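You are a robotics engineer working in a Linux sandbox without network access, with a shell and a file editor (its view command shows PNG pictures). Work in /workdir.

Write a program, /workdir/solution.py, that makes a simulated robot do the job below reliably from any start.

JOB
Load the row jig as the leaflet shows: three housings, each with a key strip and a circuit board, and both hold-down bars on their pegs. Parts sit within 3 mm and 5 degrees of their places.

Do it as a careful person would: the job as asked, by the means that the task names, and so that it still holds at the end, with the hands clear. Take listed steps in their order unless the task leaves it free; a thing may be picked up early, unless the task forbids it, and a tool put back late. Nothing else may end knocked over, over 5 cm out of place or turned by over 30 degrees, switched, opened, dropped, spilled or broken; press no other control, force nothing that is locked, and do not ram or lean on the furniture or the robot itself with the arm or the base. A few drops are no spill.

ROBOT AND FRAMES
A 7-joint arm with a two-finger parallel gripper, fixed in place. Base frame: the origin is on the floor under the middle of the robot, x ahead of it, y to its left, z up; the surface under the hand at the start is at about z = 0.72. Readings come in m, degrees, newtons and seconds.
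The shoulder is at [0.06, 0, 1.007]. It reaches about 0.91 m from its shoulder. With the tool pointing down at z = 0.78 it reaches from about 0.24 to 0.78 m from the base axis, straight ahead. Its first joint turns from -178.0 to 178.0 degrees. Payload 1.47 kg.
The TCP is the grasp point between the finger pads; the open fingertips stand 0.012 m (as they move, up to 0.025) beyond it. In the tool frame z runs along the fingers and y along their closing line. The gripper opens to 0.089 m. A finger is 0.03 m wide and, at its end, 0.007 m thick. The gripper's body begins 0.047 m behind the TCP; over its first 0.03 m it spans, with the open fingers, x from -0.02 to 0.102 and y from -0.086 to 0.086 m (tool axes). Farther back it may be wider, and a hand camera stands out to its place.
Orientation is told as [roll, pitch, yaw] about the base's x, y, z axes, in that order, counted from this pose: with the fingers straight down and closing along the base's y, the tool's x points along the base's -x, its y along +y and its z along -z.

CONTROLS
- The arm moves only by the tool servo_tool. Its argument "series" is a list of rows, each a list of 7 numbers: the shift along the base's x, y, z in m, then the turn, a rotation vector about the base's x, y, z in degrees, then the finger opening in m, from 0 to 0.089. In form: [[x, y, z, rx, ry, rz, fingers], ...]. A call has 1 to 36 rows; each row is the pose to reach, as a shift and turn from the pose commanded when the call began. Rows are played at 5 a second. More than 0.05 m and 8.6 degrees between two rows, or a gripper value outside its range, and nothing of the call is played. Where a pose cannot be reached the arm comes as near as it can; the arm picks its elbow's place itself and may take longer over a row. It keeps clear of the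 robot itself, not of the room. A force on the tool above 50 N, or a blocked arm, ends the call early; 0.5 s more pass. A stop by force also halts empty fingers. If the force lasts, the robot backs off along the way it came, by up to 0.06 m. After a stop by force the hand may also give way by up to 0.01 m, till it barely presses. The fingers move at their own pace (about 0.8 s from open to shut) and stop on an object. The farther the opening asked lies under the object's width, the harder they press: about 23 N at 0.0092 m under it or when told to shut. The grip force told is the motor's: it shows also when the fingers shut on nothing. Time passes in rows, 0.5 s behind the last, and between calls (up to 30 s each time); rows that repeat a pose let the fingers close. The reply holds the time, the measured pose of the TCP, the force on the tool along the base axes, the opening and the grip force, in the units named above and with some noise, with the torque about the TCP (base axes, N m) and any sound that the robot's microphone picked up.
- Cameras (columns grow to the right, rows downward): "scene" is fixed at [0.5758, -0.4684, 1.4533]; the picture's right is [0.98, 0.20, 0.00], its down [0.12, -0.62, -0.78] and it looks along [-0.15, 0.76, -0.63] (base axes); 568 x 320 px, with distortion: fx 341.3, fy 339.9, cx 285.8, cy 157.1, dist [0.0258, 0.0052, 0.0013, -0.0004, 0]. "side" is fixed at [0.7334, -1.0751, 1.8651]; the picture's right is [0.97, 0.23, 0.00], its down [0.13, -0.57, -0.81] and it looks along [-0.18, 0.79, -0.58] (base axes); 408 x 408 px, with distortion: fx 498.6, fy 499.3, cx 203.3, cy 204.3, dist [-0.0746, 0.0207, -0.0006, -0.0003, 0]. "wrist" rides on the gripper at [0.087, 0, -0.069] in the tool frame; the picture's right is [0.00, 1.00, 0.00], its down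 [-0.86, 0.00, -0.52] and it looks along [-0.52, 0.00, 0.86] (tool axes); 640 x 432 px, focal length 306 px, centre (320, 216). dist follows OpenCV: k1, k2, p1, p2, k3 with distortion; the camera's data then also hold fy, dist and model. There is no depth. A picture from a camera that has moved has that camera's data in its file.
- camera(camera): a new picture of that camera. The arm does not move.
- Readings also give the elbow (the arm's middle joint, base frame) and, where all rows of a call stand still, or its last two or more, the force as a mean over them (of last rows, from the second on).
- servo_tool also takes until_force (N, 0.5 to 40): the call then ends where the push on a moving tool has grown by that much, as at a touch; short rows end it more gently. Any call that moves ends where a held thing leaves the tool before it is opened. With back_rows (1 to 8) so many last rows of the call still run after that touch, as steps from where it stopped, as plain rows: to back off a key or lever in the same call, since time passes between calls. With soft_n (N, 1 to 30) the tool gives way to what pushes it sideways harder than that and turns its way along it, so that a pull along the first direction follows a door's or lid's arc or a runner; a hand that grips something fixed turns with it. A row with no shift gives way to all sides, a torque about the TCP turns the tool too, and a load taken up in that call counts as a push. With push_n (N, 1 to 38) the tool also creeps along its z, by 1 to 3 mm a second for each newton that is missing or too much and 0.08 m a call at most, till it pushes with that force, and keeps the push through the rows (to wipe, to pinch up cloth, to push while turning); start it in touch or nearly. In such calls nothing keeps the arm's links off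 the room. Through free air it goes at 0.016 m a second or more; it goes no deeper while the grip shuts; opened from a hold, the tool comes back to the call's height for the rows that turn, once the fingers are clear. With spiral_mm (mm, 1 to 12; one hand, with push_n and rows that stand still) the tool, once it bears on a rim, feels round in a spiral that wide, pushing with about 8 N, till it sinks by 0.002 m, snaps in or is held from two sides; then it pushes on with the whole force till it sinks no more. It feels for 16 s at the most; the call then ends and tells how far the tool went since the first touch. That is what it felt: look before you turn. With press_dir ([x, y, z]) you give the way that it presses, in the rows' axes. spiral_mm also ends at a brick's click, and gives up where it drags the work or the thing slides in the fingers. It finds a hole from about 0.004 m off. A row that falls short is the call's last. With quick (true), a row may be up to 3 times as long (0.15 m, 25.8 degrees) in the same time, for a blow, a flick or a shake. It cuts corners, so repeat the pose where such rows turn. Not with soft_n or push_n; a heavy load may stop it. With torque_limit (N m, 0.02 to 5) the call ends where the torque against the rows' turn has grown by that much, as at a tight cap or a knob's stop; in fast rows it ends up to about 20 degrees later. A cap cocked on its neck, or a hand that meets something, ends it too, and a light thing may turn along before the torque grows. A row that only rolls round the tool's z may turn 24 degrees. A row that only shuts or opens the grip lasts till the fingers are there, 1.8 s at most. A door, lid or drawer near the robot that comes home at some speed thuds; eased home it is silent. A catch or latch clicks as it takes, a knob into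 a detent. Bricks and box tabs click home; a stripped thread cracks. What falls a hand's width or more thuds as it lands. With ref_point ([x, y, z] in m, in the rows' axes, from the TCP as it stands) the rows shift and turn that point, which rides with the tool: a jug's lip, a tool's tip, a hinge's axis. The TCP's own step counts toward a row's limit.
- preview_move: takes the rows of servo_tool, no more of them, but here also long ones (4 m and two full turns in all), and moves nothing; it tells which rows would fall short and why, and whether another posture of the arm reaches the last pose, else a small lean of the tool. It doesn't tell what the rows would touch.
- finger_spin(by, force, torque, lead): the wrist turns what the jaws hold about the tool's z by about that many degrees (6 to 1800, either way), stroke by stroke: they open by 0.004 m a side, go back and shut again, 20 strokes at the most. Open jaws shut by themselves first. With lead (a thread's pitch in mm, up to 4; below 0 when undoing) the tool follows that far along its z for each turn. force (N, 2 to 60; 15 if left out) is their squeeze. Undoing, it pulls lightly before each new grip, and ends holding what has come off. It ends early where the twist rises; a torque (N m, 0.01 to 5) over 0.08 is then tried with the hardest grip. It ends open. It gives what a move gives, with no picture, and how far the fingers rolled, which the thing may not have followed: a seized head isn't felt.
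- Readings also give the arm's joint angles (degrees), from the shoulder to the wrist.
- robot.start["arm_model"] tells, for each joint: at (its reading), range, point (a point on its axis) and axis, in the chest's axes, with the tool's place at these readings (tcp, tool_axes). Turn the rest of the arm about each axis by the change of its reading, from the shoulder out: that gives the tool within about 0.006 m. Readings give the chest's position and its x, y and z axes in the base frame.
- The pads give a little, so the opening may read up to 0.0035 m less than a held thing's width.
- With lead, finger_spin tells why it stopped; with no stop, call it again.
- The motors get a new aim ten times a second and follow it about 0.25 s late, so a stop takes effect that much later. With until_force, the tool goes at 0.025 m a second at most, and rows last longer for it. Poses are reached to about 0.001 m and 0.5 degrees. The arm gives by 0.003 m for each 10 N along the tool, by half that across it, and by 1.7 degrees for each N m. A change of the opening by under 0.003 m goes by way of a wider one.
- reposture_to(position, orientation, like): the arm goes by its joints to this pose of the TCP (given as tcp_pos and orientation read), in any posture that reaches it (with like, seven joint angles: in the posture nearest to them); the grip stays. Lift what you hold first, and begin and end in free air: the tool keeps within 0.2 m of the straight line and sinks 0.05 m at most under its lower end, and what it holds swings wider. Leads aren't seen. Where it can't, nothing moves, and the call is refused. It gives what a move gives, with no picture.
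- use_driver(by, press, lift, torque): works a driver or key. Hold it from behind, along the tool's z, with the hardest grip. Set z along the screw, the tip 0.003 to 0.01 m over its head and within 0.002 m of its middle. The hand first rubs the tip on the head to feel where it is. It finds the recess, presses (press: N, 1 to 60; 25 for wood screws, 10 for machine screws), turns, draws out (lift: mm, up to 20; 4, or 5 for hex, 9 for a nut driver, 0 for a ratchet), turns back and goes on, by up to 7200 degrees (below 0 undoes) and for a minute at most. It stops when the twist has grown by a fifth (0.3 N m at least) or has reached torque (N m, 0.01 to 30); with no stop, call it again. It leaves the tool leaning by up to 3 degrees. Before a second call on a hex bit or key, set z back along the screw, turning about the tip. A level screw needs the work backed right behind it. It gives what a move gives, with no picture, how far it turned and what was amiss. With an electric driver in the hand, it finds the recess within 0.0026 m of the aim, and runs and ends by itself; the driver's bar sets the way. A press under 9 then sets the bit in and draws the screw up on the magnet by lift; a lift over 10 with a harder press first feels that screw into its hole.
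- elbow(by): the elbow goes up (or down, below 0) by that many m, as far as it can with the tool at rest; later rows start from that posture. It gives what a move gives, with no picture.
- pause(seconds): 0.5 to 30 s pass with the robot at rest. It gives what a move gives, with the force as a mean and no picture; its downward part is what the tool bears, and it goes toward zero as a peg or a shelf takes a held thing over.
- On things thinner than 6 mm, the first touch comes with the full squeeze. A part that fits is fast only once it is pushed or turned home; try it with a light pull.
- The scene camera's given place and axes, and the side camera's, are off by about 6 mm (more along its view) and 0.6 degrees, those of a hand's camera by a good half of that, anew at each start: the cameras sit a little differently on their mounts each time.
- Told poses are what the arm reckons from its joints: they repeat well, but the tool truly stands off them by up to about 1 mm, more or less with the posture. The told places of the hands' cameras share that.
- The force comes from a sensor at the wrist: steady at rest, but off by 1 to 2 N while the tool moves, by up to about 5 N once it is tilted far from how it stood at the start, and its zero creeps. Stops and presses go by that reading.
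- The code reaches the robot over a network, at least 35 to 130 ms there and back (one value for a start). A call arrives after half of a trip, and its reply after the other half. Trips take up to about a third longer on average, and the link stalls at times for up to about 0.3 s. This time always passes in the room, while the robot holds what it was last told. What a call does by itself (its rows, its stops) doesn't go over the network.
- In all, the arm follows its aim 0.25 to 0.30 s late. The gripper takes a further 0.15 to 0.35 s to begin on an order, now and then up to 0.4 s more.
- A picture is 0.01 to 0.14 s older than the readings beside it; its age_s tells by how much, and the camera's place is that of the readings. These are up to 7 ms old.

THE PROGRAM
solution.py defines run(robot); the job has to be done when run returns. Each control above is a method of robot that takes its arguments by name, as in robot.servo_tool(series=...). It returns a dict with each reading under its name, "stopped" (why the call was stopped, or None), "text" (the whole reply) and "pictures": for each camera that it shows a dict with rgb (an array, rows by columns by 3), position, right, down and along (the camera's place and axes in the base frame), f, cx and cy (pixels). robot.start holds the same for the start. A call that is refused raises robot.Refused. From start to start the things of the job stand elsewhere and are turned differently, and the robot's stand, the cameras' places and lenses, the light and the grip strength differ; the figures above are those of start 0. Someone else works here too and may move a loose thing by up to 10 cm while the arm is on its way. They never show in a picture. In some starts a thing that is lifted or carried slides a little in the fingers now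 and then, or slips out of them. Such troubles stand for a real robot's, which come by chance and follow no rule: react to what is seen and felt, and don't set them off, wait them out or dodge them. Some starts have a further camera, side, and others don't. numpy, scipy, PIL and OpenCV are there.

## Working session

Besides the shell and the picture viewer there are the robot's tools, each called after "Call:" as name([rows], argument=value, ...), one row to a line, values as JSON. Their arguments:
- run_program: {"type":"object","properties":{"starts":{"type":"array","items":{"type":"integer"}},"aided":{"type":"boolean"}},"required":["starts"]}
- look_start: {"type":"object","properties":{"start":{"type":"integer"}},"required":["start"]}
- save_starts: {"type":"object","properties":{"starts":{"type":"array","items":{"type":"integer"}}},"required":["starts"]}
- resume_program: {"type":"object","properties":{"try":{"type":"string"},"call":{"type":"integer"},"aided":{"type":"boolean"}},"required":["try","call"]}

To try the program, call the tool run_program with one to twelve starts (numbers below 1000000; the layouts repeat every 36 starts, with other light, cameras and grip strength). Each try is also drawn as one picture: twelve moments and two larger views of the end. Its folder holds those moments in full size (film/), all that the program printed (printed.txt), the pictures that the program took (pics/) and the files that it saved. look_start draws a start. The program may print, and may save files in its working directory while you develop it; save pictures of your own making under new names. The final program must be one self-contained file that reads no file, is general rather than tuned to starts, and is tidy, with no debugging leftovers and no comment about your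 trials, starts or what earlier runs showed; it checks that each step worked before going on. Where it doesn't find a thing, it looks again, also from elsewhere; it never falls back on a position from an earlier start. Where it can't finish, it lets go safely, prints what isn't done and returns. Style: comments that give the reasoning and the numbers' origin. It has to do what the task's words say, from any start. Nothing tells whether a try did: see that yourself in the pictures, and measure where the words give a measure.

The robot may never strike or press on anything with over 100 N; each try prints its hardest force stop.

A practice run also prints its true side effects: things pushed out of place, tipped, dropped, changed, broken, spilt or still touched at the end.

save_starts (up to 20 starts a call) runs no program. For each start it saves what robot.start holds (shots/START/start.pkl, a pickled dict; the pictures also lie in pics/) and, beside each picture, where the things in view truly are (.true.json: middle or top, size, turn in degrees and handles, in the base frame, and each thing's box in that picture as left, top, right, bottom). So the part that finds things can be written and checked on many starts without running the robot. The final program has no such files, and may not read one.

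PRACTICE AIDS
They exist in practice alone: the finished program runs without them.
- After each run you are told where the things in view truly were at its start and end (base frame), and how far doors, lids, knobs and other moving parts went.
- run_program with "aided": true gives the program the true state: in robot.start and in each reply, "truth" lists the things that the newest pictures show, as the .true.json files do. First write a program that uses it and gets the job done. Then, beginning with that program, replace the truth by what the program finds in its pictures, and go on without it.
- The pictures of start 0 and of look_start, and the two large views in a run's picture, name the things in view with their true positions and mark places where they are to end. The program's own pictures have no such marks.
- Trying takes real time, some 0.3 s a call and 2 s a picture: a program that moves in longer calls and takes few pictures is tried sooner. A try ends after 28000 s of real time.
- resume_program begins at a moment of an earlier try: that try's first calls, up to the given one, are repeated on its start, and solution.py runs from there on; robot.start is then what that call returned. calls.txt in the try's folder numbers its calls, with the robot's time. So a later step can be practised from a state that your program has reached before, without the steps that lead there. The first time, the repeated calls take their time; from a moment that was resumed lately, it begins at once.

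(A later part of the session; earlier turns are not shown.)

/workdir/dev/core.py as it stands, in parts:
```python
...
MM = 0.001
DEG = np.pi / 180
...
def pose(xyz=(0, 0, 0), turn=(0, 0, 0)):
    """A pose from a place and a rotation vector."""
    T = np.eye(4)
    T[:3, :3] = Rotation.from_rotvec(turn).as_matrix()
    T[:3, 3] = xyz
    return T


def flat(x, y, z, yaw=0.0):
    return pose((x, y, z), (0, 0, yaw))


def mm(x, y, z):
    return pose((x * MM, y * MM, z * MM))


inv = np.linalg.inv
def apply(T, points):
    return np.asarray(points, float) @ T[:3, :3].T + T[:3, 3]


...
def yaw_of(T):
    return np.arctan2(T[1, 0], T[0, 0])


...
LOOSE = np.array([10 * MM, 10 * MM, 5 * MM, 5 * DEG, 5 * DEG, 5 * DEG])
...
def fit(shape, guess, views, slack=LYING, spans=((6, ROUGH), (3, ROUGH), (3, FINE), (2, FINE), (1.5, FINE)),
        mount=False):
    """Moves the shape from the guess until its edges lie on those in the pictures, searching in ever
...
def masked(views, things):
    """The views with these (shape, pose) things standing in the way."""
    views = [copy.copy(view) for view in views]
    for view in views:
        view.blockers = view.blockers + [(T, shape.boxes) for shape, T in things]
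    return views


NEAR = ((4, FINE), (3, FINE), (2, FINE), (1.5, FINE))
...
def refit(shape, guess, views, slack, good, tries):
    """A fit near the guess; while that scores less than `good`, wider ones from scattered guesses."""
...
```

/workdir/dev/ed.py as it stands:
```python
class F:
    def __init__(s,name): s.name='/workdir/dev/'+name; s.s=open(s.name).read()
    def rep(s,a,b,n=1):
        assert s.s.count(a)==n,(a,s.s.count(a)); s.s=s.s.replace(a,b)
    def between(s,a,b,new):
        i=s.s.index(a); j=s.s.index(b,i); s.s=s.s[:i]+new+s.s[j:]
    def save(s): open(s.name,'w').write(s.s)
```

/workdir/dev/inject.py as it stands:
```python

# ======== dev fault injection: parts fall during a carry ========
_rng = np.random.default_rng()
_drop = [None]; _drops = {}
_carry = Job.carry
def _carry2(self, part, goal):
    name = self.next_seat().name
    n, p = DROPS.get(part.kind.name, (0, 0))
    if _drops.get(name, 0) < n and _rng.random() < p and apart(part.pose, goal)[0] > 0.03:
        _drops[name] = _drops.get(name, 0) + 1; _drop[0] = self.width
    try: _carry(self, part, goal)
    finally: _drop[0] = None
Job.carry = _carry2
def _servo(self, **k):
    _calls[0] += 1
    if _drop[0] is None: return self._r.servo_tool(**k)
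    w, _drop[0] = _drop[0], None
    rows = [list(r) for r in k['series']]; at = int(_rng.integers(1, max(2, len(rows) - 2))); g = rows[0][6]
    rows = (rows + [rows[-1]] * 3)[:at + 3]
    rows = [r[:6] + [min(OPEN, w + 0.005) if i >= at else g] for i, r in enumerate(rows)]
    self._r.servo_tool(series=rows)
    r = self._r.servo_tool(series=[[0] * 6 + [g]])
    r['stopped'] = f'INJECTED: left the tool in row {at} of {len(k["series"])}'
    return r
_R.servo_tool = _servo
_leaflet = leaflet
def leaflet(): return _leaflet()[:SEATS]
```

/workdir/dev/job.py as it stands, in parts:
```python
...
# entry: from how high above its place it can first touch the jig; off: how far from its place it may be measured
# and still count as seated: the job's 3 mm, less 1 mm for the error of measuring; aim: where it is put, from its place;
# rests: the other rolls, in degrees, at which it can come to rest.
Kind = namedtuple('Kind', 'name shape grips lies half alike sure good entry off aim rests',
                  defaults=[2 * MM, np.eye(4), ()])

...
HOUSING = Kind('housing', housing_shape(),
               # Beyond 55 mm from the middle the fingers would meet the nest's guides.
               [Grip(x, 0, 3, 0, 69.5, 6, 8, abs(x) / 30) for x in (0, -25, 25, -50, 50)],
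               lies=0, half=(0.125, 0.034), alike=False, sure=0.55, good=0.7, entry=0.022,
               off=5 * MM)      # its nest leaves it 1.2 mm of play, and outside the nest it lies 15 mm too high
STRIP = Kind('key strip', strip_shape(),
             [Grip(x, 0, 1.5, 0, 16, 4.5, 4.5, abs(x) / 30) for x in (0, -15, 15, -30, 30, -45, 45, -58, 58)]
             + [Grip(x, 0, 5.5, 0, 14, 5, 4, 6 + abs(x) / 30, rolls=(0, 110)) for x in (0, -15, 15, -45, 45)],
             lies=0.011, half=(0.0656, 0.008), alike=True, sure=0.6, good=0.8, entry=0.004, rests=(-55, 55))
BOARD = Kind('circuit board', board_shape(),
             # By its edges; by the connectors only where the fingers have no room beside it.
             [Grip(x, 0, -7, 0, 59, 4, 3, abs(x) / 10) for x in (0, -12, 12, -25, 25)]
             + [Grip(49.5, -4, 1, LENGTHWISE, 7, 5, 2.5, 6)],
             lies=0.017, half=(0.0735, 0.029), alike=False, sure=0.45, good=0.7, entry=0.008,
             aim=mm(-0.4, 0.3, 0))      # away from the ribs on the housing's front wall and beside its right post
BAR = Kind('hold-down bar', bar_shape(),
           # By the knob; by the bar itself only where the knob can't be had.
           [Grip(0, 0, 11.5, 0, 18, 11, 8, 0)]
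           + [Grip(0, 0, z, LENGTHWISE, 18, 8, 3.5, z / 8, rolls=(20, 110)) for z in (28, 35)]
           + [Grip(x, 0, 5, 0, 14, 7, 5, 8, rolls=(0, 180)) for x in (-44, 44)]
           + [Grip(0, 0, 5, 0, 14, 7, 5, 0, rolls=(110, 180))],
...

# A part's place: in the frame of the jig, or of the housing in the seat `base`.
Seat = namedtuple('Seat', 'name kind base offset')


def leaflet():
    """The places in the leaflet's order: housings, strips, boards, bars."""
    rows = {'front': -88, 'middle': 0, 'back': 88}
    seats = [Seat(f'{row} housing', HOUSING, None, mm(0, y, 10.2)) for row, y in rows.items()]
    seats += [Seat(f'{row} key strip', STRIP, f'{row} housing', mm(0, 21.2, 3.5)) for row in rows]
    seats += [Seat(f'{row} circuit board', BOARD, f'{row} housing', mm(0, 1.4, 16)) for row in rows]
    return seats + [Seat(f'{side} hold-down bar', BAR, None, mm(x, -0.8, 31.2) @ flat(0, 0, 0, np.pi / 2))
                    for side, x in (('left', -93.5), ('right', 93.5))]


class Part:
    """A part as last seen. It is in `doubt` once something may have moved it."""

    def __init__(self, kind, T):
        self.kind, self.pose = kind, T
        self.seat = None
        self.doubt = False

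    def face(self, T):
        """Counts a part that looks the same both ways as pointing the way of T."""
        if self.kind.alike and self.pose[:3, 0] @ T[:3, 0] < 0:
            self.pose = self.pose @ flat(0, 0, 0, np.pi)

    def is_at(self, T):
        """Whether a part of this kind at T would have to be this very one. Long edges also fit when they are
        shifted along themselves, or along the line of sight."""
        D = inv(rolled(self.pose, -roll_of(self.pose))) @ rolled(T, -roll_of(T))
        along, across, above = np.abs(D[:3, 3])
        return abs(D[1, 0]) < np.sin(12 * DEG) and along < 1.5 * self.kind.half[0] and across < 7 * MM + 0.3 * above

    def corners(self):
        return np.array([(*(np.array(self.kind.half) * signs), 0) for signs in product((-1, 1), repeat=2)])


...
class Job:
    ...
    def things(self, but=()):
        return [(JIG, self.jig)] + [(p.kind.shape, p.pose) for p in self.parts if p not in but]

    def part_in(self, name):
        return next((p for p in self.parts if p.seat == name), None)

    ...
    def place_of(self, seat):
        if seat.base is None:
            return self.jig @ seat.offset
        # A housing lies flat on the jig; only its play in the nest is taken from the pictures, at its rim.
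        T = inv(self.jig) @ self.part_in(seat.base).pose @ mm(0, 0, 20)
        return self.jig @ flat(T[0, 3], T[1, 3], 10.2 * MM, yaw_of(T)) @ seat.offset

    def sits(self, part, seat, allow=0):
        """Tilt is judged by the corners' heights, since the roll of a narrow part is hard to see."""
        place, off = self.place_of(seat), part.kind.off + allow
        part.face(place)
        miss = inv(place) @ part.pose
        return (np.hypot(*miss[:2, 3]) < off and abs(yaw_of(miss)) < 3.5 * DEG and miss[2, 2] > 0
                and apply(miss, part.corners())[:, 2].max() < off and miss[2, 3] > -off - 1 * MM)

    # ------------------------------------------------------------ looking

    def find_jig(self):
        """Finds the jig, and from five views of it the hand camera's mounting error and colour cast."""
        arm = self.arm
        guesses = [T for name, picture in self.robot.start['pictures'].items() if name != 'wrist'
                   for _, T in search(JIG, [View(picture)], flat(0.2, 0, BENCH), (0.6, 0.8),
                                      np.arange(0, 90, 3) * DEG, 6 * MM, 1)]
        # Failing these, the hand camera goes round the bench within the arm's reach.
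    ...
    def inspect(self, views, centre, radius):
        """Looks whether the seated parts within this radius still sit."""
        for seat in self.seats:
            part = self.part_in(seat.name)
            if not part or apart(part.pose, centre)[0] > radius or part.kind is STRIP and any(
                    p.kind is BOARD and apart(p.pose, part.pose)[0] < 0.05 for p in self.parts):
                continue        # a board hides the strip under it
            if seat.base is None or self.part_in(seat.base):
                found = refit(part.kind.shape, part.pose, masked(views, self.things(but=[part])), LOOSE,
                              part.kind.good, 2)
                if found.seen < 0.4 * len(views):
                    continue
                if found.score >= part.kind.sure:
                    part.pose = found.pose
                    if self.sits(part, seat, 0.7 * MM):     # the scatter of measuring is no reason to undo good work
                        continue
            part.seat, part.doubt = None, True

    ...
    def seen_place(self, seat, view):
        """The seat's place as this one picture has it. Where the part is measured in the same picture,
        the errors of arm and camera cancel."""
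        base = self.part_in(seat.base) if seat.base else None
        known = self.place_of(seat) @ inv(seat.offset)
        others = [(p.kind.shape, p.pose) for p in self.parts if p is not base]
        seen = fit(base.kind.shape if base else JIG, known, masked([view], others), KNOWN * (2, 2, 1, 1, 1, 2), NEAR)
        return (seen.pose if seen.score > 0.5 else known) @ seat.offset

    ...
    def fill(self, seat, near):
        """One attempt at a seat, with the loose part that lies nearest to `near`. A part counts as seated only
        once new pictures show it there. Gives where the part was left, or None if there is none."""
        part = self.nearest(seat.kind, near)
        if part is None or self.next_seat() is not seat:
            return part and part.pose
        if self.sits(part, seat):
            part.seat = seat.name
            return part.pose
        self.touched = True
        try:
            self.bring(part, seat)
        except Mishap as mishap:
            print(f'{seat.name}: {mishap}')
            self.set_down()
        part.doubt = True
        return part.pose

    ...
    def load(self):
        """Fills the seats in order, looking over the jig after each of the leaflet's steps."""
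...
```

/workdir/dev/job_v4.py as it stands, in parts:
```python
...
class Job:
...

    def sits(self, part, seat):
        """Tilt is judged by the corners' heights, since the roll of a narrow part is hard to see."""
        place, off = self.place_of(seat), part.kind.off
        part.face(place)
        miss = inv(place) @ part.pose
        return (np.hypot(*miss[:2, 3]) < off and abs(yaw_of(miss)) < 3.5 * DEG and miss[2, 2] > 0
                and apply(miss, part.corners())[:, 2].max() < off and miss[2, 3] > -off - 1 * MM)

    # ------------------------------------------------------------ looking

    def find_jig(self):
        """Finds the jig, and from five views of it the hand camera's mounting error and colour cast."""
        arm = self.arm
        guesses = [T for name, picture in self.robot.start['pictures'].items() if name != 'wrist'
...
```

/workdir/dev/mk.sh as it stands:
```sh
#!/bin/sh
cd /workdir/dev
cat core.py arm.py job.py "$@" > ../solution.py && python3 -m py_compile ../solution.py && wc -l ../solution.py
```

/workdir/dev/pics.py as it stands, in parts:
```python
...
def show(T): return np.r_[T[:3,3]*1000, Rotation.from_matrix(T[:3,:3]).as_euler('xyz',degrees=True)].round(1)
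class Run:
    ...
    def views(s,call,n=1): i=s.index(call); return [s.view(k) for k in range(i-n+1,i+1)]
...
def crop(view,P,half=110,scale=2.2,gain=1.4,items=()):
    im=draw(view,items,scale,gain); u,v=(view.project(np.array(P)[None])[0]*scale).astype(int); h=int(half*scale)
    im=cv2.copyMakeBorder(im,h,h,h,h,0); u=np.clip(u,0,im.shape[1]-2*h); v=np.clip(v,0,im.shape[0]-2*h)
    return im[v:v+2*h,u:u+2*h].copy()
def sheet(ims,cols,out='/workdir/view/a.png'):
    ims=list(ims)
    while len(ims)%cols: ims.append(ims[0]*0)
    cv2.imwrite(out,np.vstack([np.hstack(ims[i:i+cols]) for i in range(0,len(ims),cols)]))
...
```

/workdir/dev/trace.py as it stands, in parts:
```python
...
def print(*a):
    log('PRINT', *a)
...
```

Call:
run_program(starts=[108,109,110,111,112,113,114,115,116,117])

```text
start 108: the program ran to its end; ended at 699 s after 501 calls; force stops 0; side effects: none; picture: runs/049_start108/film.png
truly, at the start (base frame, m): control panel housing middle [0.118, 0.539, 0.735], turned -53.0 degrees; rubber key strip middle [0.674, 0.275, 0.735], turned -44.0 degrees; display circuit board middle [0.525, 0.124, 0.738], turned -46.0 degrees; control panel housing middle [0.196, 0.619, 0.735], turned -44.0 degrees; rubber key strip middle [0.7, 0.297, 0.735], turned -46.0 degrees; display circuit board middle [0.58, 0.179, 0.738], turned -44.0 degrees; control panel housing middle [0.278, 0.689, 0.735], turned -51.0 degrees; rubber key strip middle [0.725, 0.32, 0.735], turned -45.0 degrees; display circuit board middle [0.635, 0.234, 0.738], turned -46.0 degrees; hold-down bar middle [0.691, 0.131, 0.735], turned -42.0 degrees; hold-down bar middle [0.766, 0.097, 0.735], turned 132.0 degrees
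truly, at the end (base frame, m): control panel housing middle [0.362, 0.335, 0.745], turned -45.0 degrees; rubber key strip middle [0.377, 0.35, 0.737], turned -46.0 degrees; display circuit board middle [0.362, 0.337, 0.747], turned -44.0 degrees; control panel housing middle [0.426, 0.396, 0.745], turned -45.0 degrees; rubber key strip middle [0.441, 0.411, 0.737], turned -45.0 degrees; display circuit board middle [0.489, 0.462, 0.747], turned -45.0 degrees; control panel housing middle [0.487, 0.459, 0.745], turned -45.0 degrees; rubber key strip middle [0.502, 0.474, 0.737], turned -45.0 degrees; display circuit board middle [0.426, 0.397, 0.747], turned -45.0 degrees; hold-down bar middle [0.358, 0.462, 0.765], turned -45.0 degrees; hold-down bar middle [0.49, 0.33, 0.765], turned 135.0 degrees; leaflet middle [0.605, 0.629, 0.853], turned -44.0 degrees; foam parts rest middle [0.616, 0.214, 0.727], turned -45.0 degrees
truly, parts that move: mailer left inner wall turns from 90 (shut) to 0 (open) degrees: 0 at the start, 0 to 0 on the way, 0 at the end
['[501] PRINT The jig is loaded.\n']

start 109: the program ran to its end; ended at 682 s after 493 calls; force stops 0; side effects: none; picture: runs/049_start109/film.png
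truly, at the start (base frame, m): control panel housing middle [0.098, 0.542, 0.735], turned -45.0 degrees; rubber key strip middle [0.671, 0.28, 0.735], turned -43.0 degrees; display circuit board middle [0.527, 0.124, 0.738], turned -44.0 degrees; control panel housing middle [0.18, 0.593, 0.735], turned -46.0 degrees; rubber key strip middle [0.695, 0.303, 0.735], turned -44.0 degrees; display circuit board middle [0.58, 0.181, 0.738], turned -42.0 degrees; control panel housing middle [0.268, 0.708, 0.735], turned -54.0 degrees; rubber key strip middle [0.72, 0.326, 0.735], turned -43.0 degrees; display circuit board middle [0.633, 0.238, 0.738], turned -44.0 degrees; hold-down bar middle [0.687, 0.133, 0.735], turned -45.0 degrees; hold-down bar middle [0.765, 0.054, 0.735], turned -71.0 degrees; foam parts rest middle [0.614, 0.216, 0.727], turned -43.0 degrees; leaflet middle [0.636, 0.607, 0.853], turned -45.0 degrees
truly, at the end (base frame, m): control panel housing middle [0.487, 0.459, 0.745], turned -45.0 degrees; rubber key strip middle [0.378, 0.35, 0.737], turned -45.0 degrees; display circuit board middle [0.489, 0.461, 0.747], turned -45.0 degrees; control panel housing middle [0.363, 0.335, 0.745], turned -45.0 degrees; rubber key strip middle [0.439, 0.412, 0.737], turned -44.0 degrees; display circuit board middle [0.364, 0.335, 0.747], turned -44.0 degrees; control panel housing middle [0.425, 0.397, 0.745], turned -45.0 degrees; rubber key strip middle [0.502, 0.474, 0.737], turned -45.0 degrees; display circuit board middle [0.425, 0.399, 0.747], turned -45.0 degrees; hold-down bar middle [0.358, 0.462, 0.765], turned -45.0 degrees; hold-down bar middle [0.49, 0.331, 0.765], turned -45.0 degrees; leaflet middle [0.636, 0.607, 0.853], turned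 -45.0 degrees; foam parts rest middle [0.614, 0.216, 0.727], turned -43.0 degrees
truly, parts that move: mailer left inner wall turns from 90 (shut) to 0 (open) degrees: 0 at the start, 0 to 0 on the way, 0 at the end; mailer left wall top turns from 90 (shut) to 0 (open) degrees: 0 at the start, 0 to 0 on the way, 0 at the end
['[493] PRINT The jig is loaded.\n']

start 110: the program ran to its end; ended at 524 s after 380 calls; force stops 0; side effects: none; picture: runs/049_start110/film.png
truly, at the start (base frame, m): control panel housing middle [0.124, 0.524, 0.735], turned -41.0 degrees; rubber key strip middle [0.66, 0.277, 0.735], turned -42.0 degrees; display circuit board middle [0.516, 0.121, 0.738], turned -44.0 degrees; control panel housing middle [0.191, 0.621, 0.735], turned -36.0 degrees; rubber key strip middle [0.685, 0.3, 0.735], turned -43.0 degrees; display circuit board middle [0.57, 0.178, 0.738], turned -42.0 degrees; control panel housing middle [0.287, 0.737, 0.735], turned -45.0 degrees; rubber key strip middle [0.709, 0.324, 0.735], turned -43.0 degrees; display circuit board middle [0.623, 0.235, 0.738], turned -44.0 degrees; hold-down bar middle [0.698, 0.138, 0.735], turned -44.0 degrees; hold-down bar middle [0.712, 0.069, 0.735], turned -51.0 degrees; foam parts rest middle [0.604, 0.214, 0.727], turned -43.0 degrees
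truly, at the end (base frame, m): control panel housing middle [0.363, 0.334, 0.745], turned -45.0 degrees; rubber key strip middle [0.378, 0.35, 0.737], turned -45.0 degrees; display circuit board middle [0.487, 0.46, 0.747], turned -45.0 degrees; control panel housing middle [0.425, 0.395, 0.745], turned -45.0 degrees; rubber key strip middle [0.44, 0.41, 0.737], turned -45.0 degrees; display circuit board middle [0.363, 0.335, 0.747], turned -45.0 degrees; control panel housing middle [0.487, 0.459, 0.745], turned -45.0 degrees; rubber key strip middle [0.502, 0.474, 0.737], turned -45.0 degrees; display circuit board middle [0.425, 0.397, 0.747], turned -45.0 degrees; hold-down bar middle [0.358, 0.462, 0.765], turned -45.0 degrees; hold-down bar middle [0.49, 0.33, 0.765], turned -45.0 degrees; leaflet middle [0.636, 0.607, 0.853], turned -45.0 degrees; foam parts rest middle [0.604, 0.214, 0.727], turned -43.0 degrees
truly, parts that move: mailer left inner wall turns from 90 (shut) to 0 (open) degrees: 0 at the start, 0 to 0 on the way, 0 at the end
['[380] PRINT The jig is loaded.\n']

start 111: the program ran to its end; ended at 580 s after 444 calls; force stops 0; side effects: none; picture: runs/049_start111/film.png
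truly, at the start (base frame, m): control panel housing middle [0.078, 0.494, 0.735], turned -40.0 degrees; rubber key strip middle [0.624, 0.243, 0.735], turned -45.0 degrees; display circuit board middle [0.473, 0.094, 0.738], turned -47.0 degrees; control panel housing middle [0.166, 0.579, 0.735], turned -52.0 degrees; rubber key strip middle [0.649, 0.265, 0.735], turned -46.0 degrees; display circuit board middle [0.528, 0.149, 0.738], turned -44.0 degrees; control panel housing middle [0.256, 0.653, 0.735], turned -45.0 degrees; rubber key strip middle [0.675, 0.287, 0.735], turned -45.0 degrees; display circuit board middle [0.584, 0.203, 0.738], turned -46.0 degrees; hold-down bar middle [0.647, 0.111, 0.735], turned -44.0 degrees; hold-down bar middle [0.699, 0.09, 0.735], turned -42.0 degrees
truly, at the end (base frame, m): control panel housing middle [0.327, 0.299, 0.745], turned -45.0 degrees; rubber key strip middle [0.342, 0.314, 0.737], turned -45.0 degrees; display circuit board middle [0.451, 0.426, 0.747], turned -45.0 degrees; control panel housing middle [0.389, 0.36, 0.745], turned -45.0 degrees; rubber key strip middle [0.403, 0.375, 0.737], turned -45.0 degrees; display circuit board middle [0.328, 0.299, 0.747], turned -45.0 degrees; control panel housing middle [0.451, 0.424, 0.745], turned -45.0 degrees; rubber key strip middle [0.466, 0.439, 0.737], turned -45.0 degrees; display circuit board middle [0.39, 0.362, 0.747], turned -44.0 degrees; hold-down bar middle [0.323, 0.427, 0.765], turned -45.0 degrees; hold-down bar middle [0.454, 0.295, 0.765], turned -45.0 degrees; leaflet middle [0.576, 0.593, 0.853], turned -46.0 degrees; foam parts rest middle [0.564, 0.182, 0.727], turned -46.0 degrees
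truly, parts that move: mailer left inner wall turns from 90 (shut) to 0 (open) degrees: 0 at the start, 0 to 0 on the way, 0 at the end
['[444] PRINT The jig is loaded.\n']

start 112: the program ran to its end; ended at 677 s after 516 calls; force stops 0; side effects: none; picture: runs/049_start112/film.png
truly, at the start (base frame, m): control panel housing middle [0.305, 0.25, 0.735], turned -95.0 degrees; rubber key strip middle [0.518, -0.317, 0.735], turned -89.0 degrees; display circuit board middle [0.305, -0.321, 0.738], turned -90.0 degrees; control panel housing middle [0.417, 0.24, 0.735], turned -91.0 degrees; rubber key strip middle [0.551, -0.319, 0.735], turned -90.0 degrees; display circuit board middle [0.383, -0.32, 0.738], turned -88.0 degrees; control panel housing middle [0.55, 0.259, 0.735], turned 108.0 degrees; rubber key strip middle [0.585, -0.321, 0.735], turned -89.0 degrees; display circuit board middle [0.461, -0.319, 0.738], turned -90.0 degrees; hold-down bar middle [0.442, -0.434, 0.735], turned -90.0 degrees; hold-down bar middle [0.468, -0.498, 0.735], turned 87.0 degrees
truly, at the end (base frame, m): control panel housing middle [0.431, -0.07, 0.745], turned -90.0 degrees; rubber key strip middle [0.364, -0.069, 0.737], turned -90.0 degrees; display circuit board middle [0.521, -0.067, 0.747], turned -89.0 degrees; control panel housing middle [0.342, -0.069, 0.745], turned -90.0 degrees; rubber key strip middle [0.453, -0.069, 0.737], turned -90.0 degrees; display circuit board middle [0.345, -0.069, 0.747], turned -90.0 degrees; control panel housing middle [0.519, -0.069, 0.745], turned -90.0 degrees; rubber key strip middle [0.541, -0.069, 0.737], turned -89.0 degrees; display circuit board middle [0.432, -0.069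, 0.747], turned -90.0 degrees; hold-down bar middle [0.43, 0.023, 0.765], turned -90.0 degrees; hold-down bar middle [0.429, -0.164, 0.765], turned 90.0 degrees; leaflet middle [0.721, -0.132, 0.853], turned -90.0 degrees; foam parts rest middle [0.433, -0.32, 0.727], turned -89.0 degrees
truly, parts that move: mailer left inner wall turns from 90 (shut) to 0 (open) degrees: 0 at the start, 0 to 0 on the way, 0 at the end
['[516] PRINT The jig is loaded.\n']

start 113: the program ran to its end; ended at 657 s after 485 calls; force stops 0; side effects: none; picture: runs/049_start113/film.png
truly, at the start (base frame, m): control panel housing middle [0.085, 0.438, 0.735], turned -50.0 degrees; rubber key strip middle [0.637, 0.172, 0.735], turned -47.0 degrees; display circuit board middle [0.482, 0.028, 0.738], turned -48.0 degrees; control panel housing middle [0.161, 0.52, 0.735], turned -48.0 degrees; rubber key strip middle [0.663, 0.193, 0.735], turned -48.0 degrees; display circuit board middle [0.539, 0.08, 0.738], turned -46.0 degrees; control panel housing middle [0.238, 0.607, 0.735], turned -36.0 degrees; rubber key strip middle [0.689, 0.215, 0.735], turned -47.0 degrees; display circuit board middle [0.597, 0.133, 0.738], turned -48.0 degrees; hold-down bar middle [0.652, 0.027, 0.735], turned -45.0 degrees; hold-down bar middle [0.757, -0.046, 0.735], turned 117.0 degrees; foam parts rest middle [0.576, 0.113, 0.727], turned -47.0 degrees; leaflet middle [0.537, 0.555, 0.853], turned -44.0 degrees
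truly, at the end (base frame, m): control panel housing middle [0.326, 0.228, 0.745], turned -45.0 degrees; rubber key strip middle [0.341, 0.242, 0.737], turned -45.0 degrees; display circuit board middle [0.326, 0.229, 0.747], turned -45.0 degrees; control panel housing middle [0.39, 0.29, 0.745], turned -45.0 degrees; rubber key strip middle [0.404, 0.305, 0.737], turned -45.0 degrees; display circuit board middle [0.39, 0.292, 0.747], turned -45.0 degrees; control panel housing middle [0.452, 0.354, 0.745], turned -45.0 degrees; rubber key strip middle [0.466, 0.369, 0.737], turned -45.0 degrees; display circuit board middle [0.452, 0.354, 0.747], turned -45.0 degrees; hold-down bar middle [0.323, 0.355, 0.765], turned -45.0 degrees; hold-down bar middle [0.455, 0.224, 0.765], turned 135.0 degrees; leaflet middle [0.537, 0.555, 0.853], turned -44.0 degrees; foam parts rest middle [0.576, 0.113, 0.727], turned -47.0 degrees
truly, parts that move: mailer left inner wall turns from 90 (shut) to 0 (open) degrees: 0 at the start, 0 to 0 on the way, 0 at the end
['[485] PRINT The jig is loaded.\n']

start 114: the program ran to its end; ended at 614 s after 442 calls; force stops 0; side effects: none; picture: runs/049_start114/film.png
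truly, at the start (base frame, m): control panel housing middle [0.338, 0.243, 0.735], turned -91.0 degrees; rubber key strip middle [0.509, -0.334, 0.735], turned -90.0 degrees; display circuit board middle [0.297, -0.333, 0.738], turned -91.0 degrees; control panel housing middle [0.435, 0.262, 0.735], turned 91.0 degrees; rubber key strip middle [0.542, -0.336, 0.735], turned -91.0 degrees; display circuit board middle [0.374, -0.334, 0.738], turned -89.0 degrees; control panel housing middle [0.573, 0.242, 0.735], turned -79.0 degrees; rubber key strip middle [0.576, -0.338, 0.735], turned -90.0 degrees; display circuit board middle [0.453, -0.334, 0.738], turned -91.0 degrees; hold-down bar middle [0.424, -0.444, 0.735], turned -90.0 degrees; hold-down bar middle [0.452, -0.545, 0.735], turned 94.0 degrees; foam parts rest middle [0.424, -0.335, 0.727], turned -90.0 degrees; key carton middle [0.355, -0.695, 0.728], turned -2.0 degrees; relay carton middle [0.5, -0.688, 0.73], turned -86.0 degrees
truly, at the end (base frame, m): control panel housing middle [0.343, -0.069, 0.745], turned -90.0 degrees; rubber key strip middle [0.364, -0.069, 0.737], turned -90.0 degrees; display circuit board middle [0.52, -0.069, 0.747], turned -90.0 degrees; control panel housing middle [0.431, -0.07, 0.745], turned -90.0 degrees; rubber key strip middle [0.451, -0.07, 0.737], turned -90.0 degrees; display circuit board middle [0.346, -0.068, 0.747], turned -90.0 degrees; control panel housing middle [0.519, -0.07, 0.745], turned -90.0 degrees; rubber key strip middle [0.54, -0.07, 0.737], turned -90.0 degrees; display circuit board middle [0.432, -0.07, 0.747], turned -90.0 degrees; hold-down bar middle [0.43, 0.024, 0.765], turned -90.0 degrees; hold-down bar middle [0.43,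 -0.163, 0.765], turned 90.0 degrees; leaflet middle [0.725, -0.141, 0.853], turned -89.0 degrees; foam parts rest middle [0.424, -0.335, 0.727], turned -90.0 degrees
truly, parts that move: mailer left inner wall turns from 90 (shut) to 0 (open) degrees: 0 at the start, 0 to 0 on the way, 0 at the end
['[442] PRINT The jig is loaded.\n']

start 115: the program ran to its end; ended at 599 s after 426 calls; force stops 0; side effects: none; picture: runs/049_start115/film.png
truly, at the start (base frame, m): control panel housing middle [0.065, 0.426, 0.735], turned -40.0 degrees; rubber key strip middle [0.64, 0.173, 0.735], turned -44.0 degrees; display circuit board middle [0.49, 0.022, 0.738], turned -46.0 degrees; control panel housing middle [0.155, 0.516, 0.735], turned -44.0 degrees; rubber key strip middle [0.665, 0.195, 0.735], turned -46.0 degrees; display circuit board middle [0.546, 0.077, 0.738], turned -44.0 degrees; control panel housing middle [0.27, 0.577, 0.735], turned 121.0 degrees; rubber key strip middle [0.69, 0.218, 0.735], turned -45.0 degrees; display circuit board middle [0.601, 0.133, 0.738], turned -46.0 degrees; hold-down bar middle [0.666, 0.029, 0.735], turned -44.0 degrees; hold-down bar middle [0.741, -0.016, 0.735], turned 125.0 degrees
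truly, at the end (base frame, m): control panel housing middle [0.328, 0.228, 0.745], turned -45.0 degrees; rubber key strip middle [0.343, 0.243, 0.737], turned -45.0 degrees; display circuit board middle [0.329, 0.229, 0.747], turned -45.0 degrees; control panel housing middle [0.453, 0.353, 0.745], turned -45.0 degrees; rubber key strip middle [0.403, 0.305, 0.737], turned -45.0 degrees; display circuit board middle [0.453, 0.355, 0.747], turned -44.0 degrees; control panel housing middle [0.389, 0.29, 0.745], turned -45.0 degrees; rubber key strip middle [0.468, 0.367, 0.737], turned -45.0 degrees; display circuit board middle [0.39, 0.291, 0.747], turned -44.0 degrees; hold-down bar middle [0.323, 0.356, 0.765], turned -45.0 degrees; hold-down bar middle [0.455, 0.223, 0.765], turned 135.0 degrees; leaflet middle [0.6, 0.501, 0.853], turned -45.0 degrees; foam parts rest middle [0.581, 0.112, 0.727], turned -45.0 degrees
truly, parts that move: mailer left inner wall turns from 90 (shut) to 0 (open) degrees: 0 at the start, 0 to 0 on the way, 0 at the end
['[426] PRINT The jig is loaded.\n']

start 116: the program ran to its end; ended at 619 s after 434 calls; force stops 0; side effects: none; picture: runs/049_start116/film.png
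truly, at the start (base frame, m): control panel housing middle [0.132, 0.402, 0.735], turned -42.0 degrees; rubber key strip middle [0.679, 0.149, 0.735], turned -43.0 degrees; display circuit board middle [0.533, -0.006, 0.738], turned -45.0 degrees; control panel housing middle [0.199, 0.503, 0.735], turned -47.0 degrees; rubber key strip middle [0.704, 0.171, 0.735], turned -44.0 degrees; display circuit board middle [0.587, 0.051, 0.738], turned -42.0 degrees; control panel housing middle [0.303, 0.634, 0.735], turned 102.0 degrees; rubber key strip middle [0.728, 0.194, 0.735], turned -43.0 degrees; display circuit board middle [0.641, 0.107, 0.738], turned -44.0 degrees; hold-down bar middle [0.684, -0.023, 0.735], turned -45.0 degrees; hold-down bar middle [0.761, -0.05, 0.735], turned -33.0 degrees; foam parts rest middle [0.622, 0.086, 0.727], turned -44.0 degrees; leaflet middle [0.636, 0.466, 0.853], turned -45.0 degrees
truly, at the end (base frame, m): control panel housing middle [0.362, 0.192, 0.745], turned -45.0 degrees; rubber key strip middle [0.377, 0.206, 0.737], turned -45.0 degrees; display circuit board middle [0.363, 0.192, 0.747], turned -45.0 degrees; control panel housing middle [0.425, 0.254, 0.745], turned -45.0 degrees; rubber key strip middle [0.439, 0.269, 0.737], turned -45.0 degrees; display circuit board middle [0.426, 0.255, 0.747], turned -45.0 degrees; control panel housing middle [0.487, 0.316, 0.745], turned -45.0 degrees; rubber key strip middle [0.502, 0.332, 0.737], turned -45.0 degrees; display circuit board middle [0.488, 0.317, 0.747], turned -44.0 degrees; hold-down bar middle [0.358, 0.32, 0.765], turned -45.0 degrees; hold-down bar middle [0.49, 0.188, 0.765], turned -45.0 degrees; leaflet middle [0.636, 0.466, 0.853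], turned -45.0 degrees; foam parts rest middle [0.622, 0.086, 0.727], turned -44.0 degrees
truly, parts that move: mailer left inner wall turns from 90 (shut) to 0 (open) degrees: 0 at the start, 0 to 0 on the way, 0 at the end
['[434] PRINT The jig is loaded.\n']

start 117: the program ran to its end; ended at 656 s after 476 calls; force stops 0; side effects: none; picture: runs/049_start117/film.png
truly, at the start (base frame, m): control panel housing middle [0.142, 0.521, 0.735], turned -50.0 degrees; rubber key strip middle [0.663, 0.265, 0.735], turned -45.0 degrees; display circuit board middle [0.512, 0.116, 0.738], turned -46.0 degrees; control panel housing middle [0.201, 0.618, 0.735], turned -47.0 degrees; rubber key strip middle [0.688, 0.287, 0.735], turned -46.0 degrees; display circuit board middle [0.568, 0.17, 0.738], turned -44.0 degrees; control panel housing middle [0.335, 0.78, 0.735], turned 40.0 degrees; rubber key strip middle [0.713, 0.31, 0.735], turned -45.0 degrees; display circuit board middle [0.623, 0.225, 0.738], turned -46.0 degrees; hold-down bar middle [0.692, 0.142, 0.735], turned -45.0 degrees; hold-down bar middle [0.769, 0.051, 0.735], turned 108.0 degrees; leaflet middle [0.657, 0.578, 0.853], turned -43.0 degrees; foam parts rest middle [0.604, 0.204, 0.727], turned -45.0 degrees
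truly, at the end (base frame, m): control panel housing middle [0.362, 0.334, 0.745], turned -45.0 degrees; rubber key strip middle [0.377, 0.35, 0.737], turned -45.0 degrees; display circuit board middle [0.487, 0.461, 0.747], turned -46.0 degrees; control panel housing middle [0.425, 0.397, 0.745], turned -45.0 degrees; rubber key strip middle [0.44, 0.412, 0.737], turned -45.0 degrees; display circuit board middle [0.363, 0.336, 0.747], turned -45.0 degrees; control panel housing middle [0.487, 0.459, 0.745], turned -45.0 degrees; rubber key strip middle [0.503, 0.474, 0.737], turned -45.0 degrees; display circuit board middle [0.426, 0.399, 0.747], turned -45.0 degrees; hold-down bar middle [0.358, 0.462, 0.765], turned -45.0 degrees; hold-down bar middle [0.491, 0.33, 0.765], turned 135.0 degrees; leaflet middle [0.657, 0.578, 0.853], turned -43.0 degrees; foam parts rest middle [0.604, 0.204, 0.727], turned -45.0 degrees
truly, parts that move: mailer left inner wall turns from 90 (shut) to 0 (open) degrees: 0 at the start, 0 to 0 on the way, 0 at the end; mailer left outer wall turns from 90 (shut) to 0 (open) degrees: 0 at the start, 0 to 0 on the way, 0 at the end
['[476] PRINT The jig is loaded.\n']
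```

```bash
cd /workdir/dev; python3 drops.py 049 all
```

```text
== 049_start108 0 falls; [501] PRINT The jig is loaded. [501] end t 699.4 cpu 26
   328 front circuit board (no fall) C
== 049_start109 1 falls; [493] PRINT The jig is loaded. [493] end t 681.9 cpu 28
== 049_start110 0 falls; [380] PRINT The jig is loaded. [380] end t 523.9 cpu 23
== 049_start111 0 falls; [444] PRINT The jig is loaded. [444] end t 580.5 cpu 22
== 049_start112 0 falls; [516] PRINT The jig is loaded. [516] end t 677.2 cpu 25
== 049_start113 0 falls; [485] PRINT The jig is loaded. [485] end t 657.4 cpu 23
== 049_start114 0 falls; [442] PRINT The jig is loaded. [442] end t 613.7 cpu 25
   374 back circuit board (no fall) X
== 049_start115 0 falls; [426] PRINT The jig is loaded. [426] end t 598.7 cpu 28
== 049_start116 0 falls; [434] PRINT The jig is loaded. [434] end t 619.4 cpu 27
== 049_start117 0 falls; [476] PRINT The jig is loaded. [476] end t 656.2 cpu 30
   95 back housing (no fall) B
   385 right hold-down bar (no fall) XL
```

```bash
cd /workdir/dev; ls ../runs/049_start112 | tr '\n' ' '; python3 - <<'E'
from pics import *
import glob
rows={k:[] for k in ('housing','key strip','circuit board')}
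for d in sorted(glob.glob('/workdir/runs/04[689]_start*'))+sorted(glob.glob('/workdir/runs/030_start*')):
    e=pickle.load(open(d+'/trace.pkl','rb'))['end']; J=e['jig']; P={s:T for k,T,s,_ in e['parts'] if s}
    for s in leaflet():
        if s.name in P and s.kind.name in rows:
            nom=J@(s.offset if s.base is None else [b for b in leaflet() if b.name==s.base][0].offset@s.offset)
            m=(inv(nom)@P[s.name])[:2,3]*1000
            rows[s.kind.name].append((*m,np.hypot(*m),int(d.split('/')[-1][:3]),int(d.split('start')[-1])))
for k,a in rows.items():
    a=np.array(a); print(k,len(a),'mean',a[:,:2].mean(0).round(2),'sd',a[:,:2].std(0).round(2)); print(a[np.argsort(-a[:,2])[:5]].round(1).tolist())
E
grep -h "DONE.*board" ../runs/049_start112/log.txt; sed -n '/FILL right hold/,$p' ../runs/049_start117/log.txt | grep -v "elbow" | cut -c1-170 | grep -A14 LOST | grep -v "watch\|STOP" | head -12;  grep -A6 LOST ../runs/049_start114/log.txt | cut -c1-170
```

```text
calls.txt film film.png log.txt pics printed.txt solution.py trace.pkl housing 108 mean [-0.13  0.07] sd [0.52 0.65]
[[0.4, 2.4, 2.4, 49.0, 115.0], [-0.1, 1.9, 1.9, 49.0, 108.0], [-1.2, -0.9, 1.5, 48.0, 87.0], [0.5, 1.4, 1.5, 30.0, 55.0], [0.7, -1.3, 1.5, 48.0, 86.0]]
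key strip 108 mean [-0.13  0.4 ] sd [0.67 0.84]
[[-1.7, 1.2, 2.1, 46.0, 65.0], [-0.6, 2.0, 2.1, 30.0, 56.0], [-1.8, -1.0, 2.1, 49.0, 115.0], [-1.8, 0.8, 1.9, 49.0, 113.0], [-0.6, 1.8, 1.9, 49.0, 109.0]]
circuit board 108 mean [-0.45  0.16] sd [1.05 0.91]
[[-2.8, -1.6, 3.2, 48.0, 87.0], [-2.6, 1.7, 3.0, 30.0, 59.0], [-2.4, 1.5, 2.9, 46.0, 66.0], [-2.7, 0.2, 2.7, 46.0, 65.0], [-2.6, 0.3, 2.6, 49.0, 108.0]]
[321] DONE front circuit board 1.0 0.4 0.1 1.1 0.6 0.1
[381] DONE middle circuit board 0.0 -0.6 -0.3 -0.4 0.1 -0.0
[458] DONE back circuit board -1.4 0.3 0.0 0.2 0.3 0.9
[385]   inspect ho-88.1:0.75/1.3 ho0.9:0.77/1.5 ho87.8:0.77/1.3 bo-84.1:0.60/2.7 bo2.1:0.83/3.0 bo89.6:0.89/2.6 ba-1.3:0.92/2.3 ba-0.4:0.97/1.9 LOST
[385] FILL front circuit board t 544.5
[385]   recheck circuit board (-1.0 -84.1 27.8 0.6 -2.1 0.6)
[391]       fit 0.71 seen 3.00 (-1.2 -84.5 27.3 1.1 -1.5 0.0) d -0.3 -0.4 -0.5 0.5 0.6 -0.5
[391]   inspect ho-87.7:0.69/1.3 
[391]   grip (-1.2 -84.5 27.3 1.1 -1.5 0.0) (49.5, -4, 1) L  49.5 -4.0 25.7 0.0 -0.0 -90.0 short 0.0 stretch 0.569
[393]       fit 0.77 seen 0.95 (-0.7 -84.0 27.5 1.1 -1.5 0.5) d 0.5 0.5 0.1 -0.0 0.0 0.5
[374]   inspect ho-87.7:0.74/1.4 ho-0.1:0.76/1.6 ho88.4:0.82/1.4 bo-85.0:0.70/2.6 bo1.0:0.83/3.0 bo89.5:0.88/2.6 LOST
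[374] FILL front circuit board t 517.3
[374]   recheck circuit board (-1.9 -85.0 26.7 -7.7 -0.6 -0.1)
[377]     elbow J3 -84.6 -> -60.7 None
[378]     swing J [7.9, -27.7, -46.2, 122.9, 6.3, 93.9, -122.4]
[384]       fit 0.85 seen 3.00 (-1.8 -84.7 26.3 -0.4 0.2 -0.1) d 0.1 0.3 -0.3 7.3 0.8 0.1
[384]   inspect ho-87.4:0.71/1.4 
```

```bash
cd /workdir/dev; grep -h "DONE front circuit" ../runs/049_start117/log.txt ../runs/049_start114/log.txt; grep  "DONE.*board" ../runs/04[689]*/log.txt ../runs/03[02]*/log.txt | sed 's/.*runs.\([0-9]*\)_start\([0-9]*\).*board/\1 \2/' | python3 -c "
import sys,numpy as np
np.set_printoptions(suppress=True)
a=np.loadtxt(sys.stdin); h=a[:,4]+abs(np.radians(a[:,5]))*29+abs(np.radians(a[:,6]))*73.5
print(len(a),np.percentile(h,[5,50,90,95,100]).round(2)); print(np.c_[a,h][np.argsort(-h)[:6]].round(1))
print(np.percentile(a[:,2],[0,5,25,50,75,95,100]),np.percentile(a[:,3],[0,5,25,50,75,95,100]))"; grep -B12 "DONE front circuit" ../runs/049_start117/log.txt | head -13 | grep "watch\|put" | tail -2 | cut -c1-130
```

```text
[261] DONE front circuit board -0.9 1.7 -0.1 -0.1 -0.1 -0.1
[469] DONE front circuit board -1.0 0.3 -0.2 0.1 -0.3 -0.3
[298] DONE front circuit board 0.4 -0.1 0.2 0.2 0.1 -0.2
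[384] DONE front circuit board -0.7 1.4 0.1 -0.4 0.2 -0.3
127 [-0.17  0.2   0.66  0.82  1.43]
[[ 49.  112.    1.    0.4   0.1   1.1   0.6   0.1   1.4]
 [ 30.   59.   -1.5   0.8   0.6  -1.1  -0.1   0.7   1.3]
 [ 30.   57.   -0.6   0.5   0.2   1.9  -0.    0.    1.2]
 [ 30.   58.   -0.5  -0.3   0.3   0.5  -0.4  -0.6   1.1]
 [ 46.   65.   -2.    0.2   0.6   0.1   0.3  -0.2   1. ]
 [ 48.   88.    0.6   0.1   0.4   0.4   0.2  -0.2   0.9]]
[-2.   -1.6  -0.95 -0.4   0.4   0.77  1.  ] [-1.1  -0.7  -0.4   0.2   0.7   1.47  1.9 ]
[251]     watch True (-1.1 -86.3 40.1 0.1 -0.2 0.1) slide -0.2 -0.0 0.0 0.3 0.0 0.0 g 0.0591 J3,7 [-6.7, 92.4]
[251]   put True -0.7 0.3 13.9 0.1 -0.2 0.1
```

```bash
cd /workdir/dev; python3 - <<'E'
from pics import *
r=Run('049_start117'); ims=[]
for call in (261,391):
    vs=r.views(call,3)
    for g in (mm(-1,-85.2,26.1),mm(-1.2,-84.5,27.3)@pose(turn=np.array([1.1,-1.5,0])*DEG)):
        f=fit(BOARD.shape,r.J@g,vs,LOOSE,NEAR); print(call,'%.2f'%f.score,show(inv(r.J)@f.pose))
    for v in vs[:2]:
        ims.append(crop(v,apply(r.J,(0,-0.085,0.026)),half=125,scale=2.0,gain=1.3,items=[(BOARD.shape,f.pose)]))
sheet(ims,2)
E
awk -F'[][]' '$2>=261 && $2<=385' ../runs/049_start117/log.txt | grep "inspect\|STOP" | cut -c1-150 | grep -v "inspect *$" | head; grep -A3 "^.393" ../runs/049_start117/log.txt | cut -c1-140
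```

```text
261 0.81 [ -1.3 -85.1  25.9  -0.1  -0.1  -0.2]
261 0.81 [ -1.3 -85.1  25.8   0.   -0.1  -0.2]
391 0.85 [ -1.  -84.9  26.5  -0.2   0.3  -0.1]
391 0.84 [ -1.  -84.9  26.5  -0.1   0.3  -0.1]
[261]   inspect ho-87.8:0.64/1.4 
[284]   inspect ho0.9:0.72/1.5 
[321]   inspect ho87.7:0.70/1.6 
[327]   inspect ho-88.1:0.77/1.4 ho0.9:0.71/1.6 ho88.2:0.76/1.4 bo-84.8:0.76/2.6 bo2.3:0.82/3.0 bo89.8:0.88/2.5 
[344]     STOP stopped in row 10: the force on the tool changed by as much as was ask F [2.9, 2.2, -1.7] g 0.0179 J [55.0, 28.1, 2.5, 109.9, -1.5, 42.
[366]     STOP stopped in row 8: the force on the tool changed by as much as was aske F [-0.4, -0.8, -0.6] g 0.0179 J [29.8, 21.5, 7.4, 122.3, -3.6, 2
[385]   inspect ho-88.1:0.75/1.3 ho0.9:0.77/1.5 ho87.8:0.77/1.3 bo-84.1:0.60/2.7 bo2.1:0.83/3.0 bo89.6:0.89/2.6 ba-1.3:0.92/2.3 ba-0.4:0.97/1.9 LOST
[393]       fit 0.77 seen 0.95 (-0.7 -84.0 27.5 1.1 -1.5 0.5) d 0.5 0.5 0.1 -0.0 0.0 0.5
[398]     watch True (-0.7 -84.3 48.3 1.1 -1.2 1.2) slide -0.1 -0.6 0.1 -0.1 0.2 0.7 g 0.0067 J3,7 [17.4, 3.9]
[400]     watch True (-1.5 -86.1 38.0 0.1 -0.3 0.1) slide -0.0 -0.0 -0.1 0.0 -0.0 0.1 g 0.0067 J3,7 [17.3, 4.3]
[410]     watch True (-1.0 -85.8 34.7 0.1 -0.1 0.1) slide 0.1 -0.1 -0.1 -0.2 -0.1 -0.0 g 0.0067 J3,7 [17.3, 4.1]
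```

View /workdir/view/a.png

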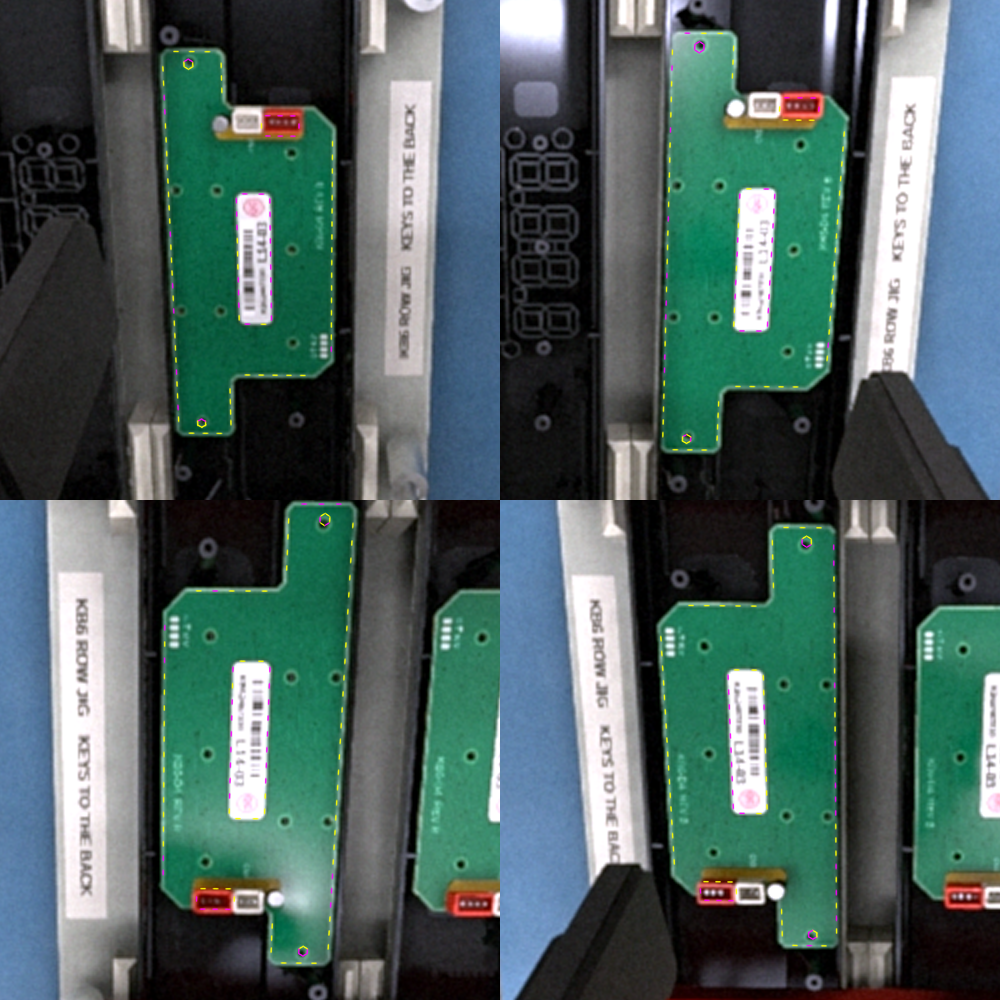

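```bash
cd /workdir/dev; grep -n "seat.base\|\.base\b" job.py trace.py state.py inject.py; python3 - <<'E'
from ed import F
f=F('job.py')
f.between('''# A part's place: in the frame''','''class Part:''','''# A part's place: in the frame of the jig, or of the housing in the seat `base`.
Seat = namedtuple('Seat', 'name kind base offset')


def leaflet():
    """The places in the leaflet's order: housings, strips, boards, bars.
    A strip's keys lie in the housing's holes, a board's holes over its bosses, a bar's holes on the pegs."""
    nests = {row: Seat(f'{row} housing', HOUSING, None, mm(0, y, 10.2))
             for row, y in (('front', -88), ('middle', 0), ('back', 88))}
    seats = list(nests.values())
    seats += [Seat(f'{row} key strip', STRIP, nest, mm(0, 21.2, 3.5)) for row, nest in nests.items()]
    seats += [Seat(f'{row} circuit board', BOARD, nest, mm(0, 1.4, 16)) for row, nest in nests.items()]
    return seats + [Seat(f'{side} hold-down bar', BAR, None, mm(x, -0.8, 31.2) @ flat(0, 0, 0, np.pi / 2))
                    for side, x in (('left', -93.5), ('right', 93.5))]


''')
f.rep('''    """A part as last seen. It is in `doubt` once something may have moved it."""''',
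'''    """A part as last seen. It is in `doubt` once something may have moved it, and `passed` from when it
    was seen to sit until the hand touches it again."""''')
f.rep("        self.doubt = False\n\n    def face","        self.doubt = self.passed = False\n\n    def face")
f.rep("self.part_in(seat.base).pose @ mm(0, 0, 20)","self.part_in(seat.base.name).pose @ mm(0, 0, 20)")
f.between("    def sits(self","    # ------------------------------------------------------------ looking",'''    def sits(self, part, seat):
        """Tilt is judged by the corners' heights, since the roll of a narrow part is hard to see."""
        place = self.place_of(seat)
        off = part.kind.off + 0.6 * MM * part.passed        # the scatter of measuring is no reason to undo good work
        part.face(place)
        miss = inv(place) @ part.pose
        aside = np.hypot(*miss[:2, 3])
        if part.kind is BOARD:      # nor may its play and that of its housing add up to more
            aside = max(aside, np.hypot(*(inv(self.jig @ seat.base.offset @ seat.offset) @ part.pose)[:2, 3]))
        return (aside < off and abs(yaw_of(miss)) < 3.5 * DEG and miss[2, 2] > 0
                and apply(miss, part.corners())[:, 2].max() < off and miss[2, 3] > -off - 1 * MM)

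''')
f.between("            if seat.base is None or self.part_in(seat.base):","            part.seat, part.doubt = None, True",'''            if seat.base is None or self.part_in(seat.base.name):
                found = refit(part.kind.shape, part.pose, masked(views, self.things(but=[part])), LOOSE,
                              part.kind.good, 2)
                if found.seen < 0.4 * len(views):
                    continue
                before, part.pose = part.pose, found.pose
                if found.score >= part.kind.sure and self.sits(part, seat):
                    continue
                part.pose = before      # a closer look begins from the closer measurement
''')
f.rep("base = self.part_in(seat.base) if seat.base else None","base = self.part_in(seat.base.name) if seat.base else None")
f.rep("""            part.seat = seat.name
            return part.pose
        self.touched = True
""","""            part.seat, part.passed = seat.name, True
            return part.pose
        self.touched, part.passed = True, False
""")
f.rep("alike=False, sure=0.45, good=0.7, entry=0.008,","alike=False, sure=0.45, good=0.78, entry=0.008,")
f.rep("""# and still count as seated: the job's 3 mm, less 1 mm for the error of measuring; aim: where it is put, from its place;
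# rests: the other rolls, in degrees, at which it can come to rest.""","""# and still count as seated: the job's 3 mm, less twice the error of measuring; aim: where it is put, from its place;
# rests: the other rolls, in degrees, at which it can come to rest.""")
f.rep("defaults=[2 * MM, np.eye(4), ()])","defaults=[2.2 * MM, np.eye(4), ()])")
f.save()
E
grep -h "      fit" ../runs/049*/log.txt | grep "seen [23]\.[0-9]* (-\?[0-9.]* -\?[0-9.]* 2[56]\." | awk '{print $3}' | sort -n | uniq -c | tr '\n' ' '; ./mk.sh trace.py; awk 'length>120{print FILENAME":"FNR": "length}' core.py arm.py job.py
```

```text
job.py:141:        if seat.base is None:
job.py:144:        T = inv(self.jig) @ self.part_in(seat.base).pose @ mm(0, 0, 20)
job.py:295:            if seat.base is None or self.part_in(seat.base):
job.py:469:        base = self.part_in(seat.base) if seat.base else None
      1 0.72       2 0.74       1 0.76       1 0.78       1 0.79       1 0.80       3 0.81       2 0.82       6 0.83       2 0.84       4 0.85       4 0.86       2 0.87       1 0.89       2 0.90       1 0.91 1430 ../solution.py
```

```bash
cd /workdir/dev; sed -i 's/sure=0.45, good=0.78, entry=0.008/sure=0.45, good=0.7, entry=0.008/' job.py; ./mk.sh trace.py; cp job.py job_v5.py
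```

```text
1430 ../solution.py
```

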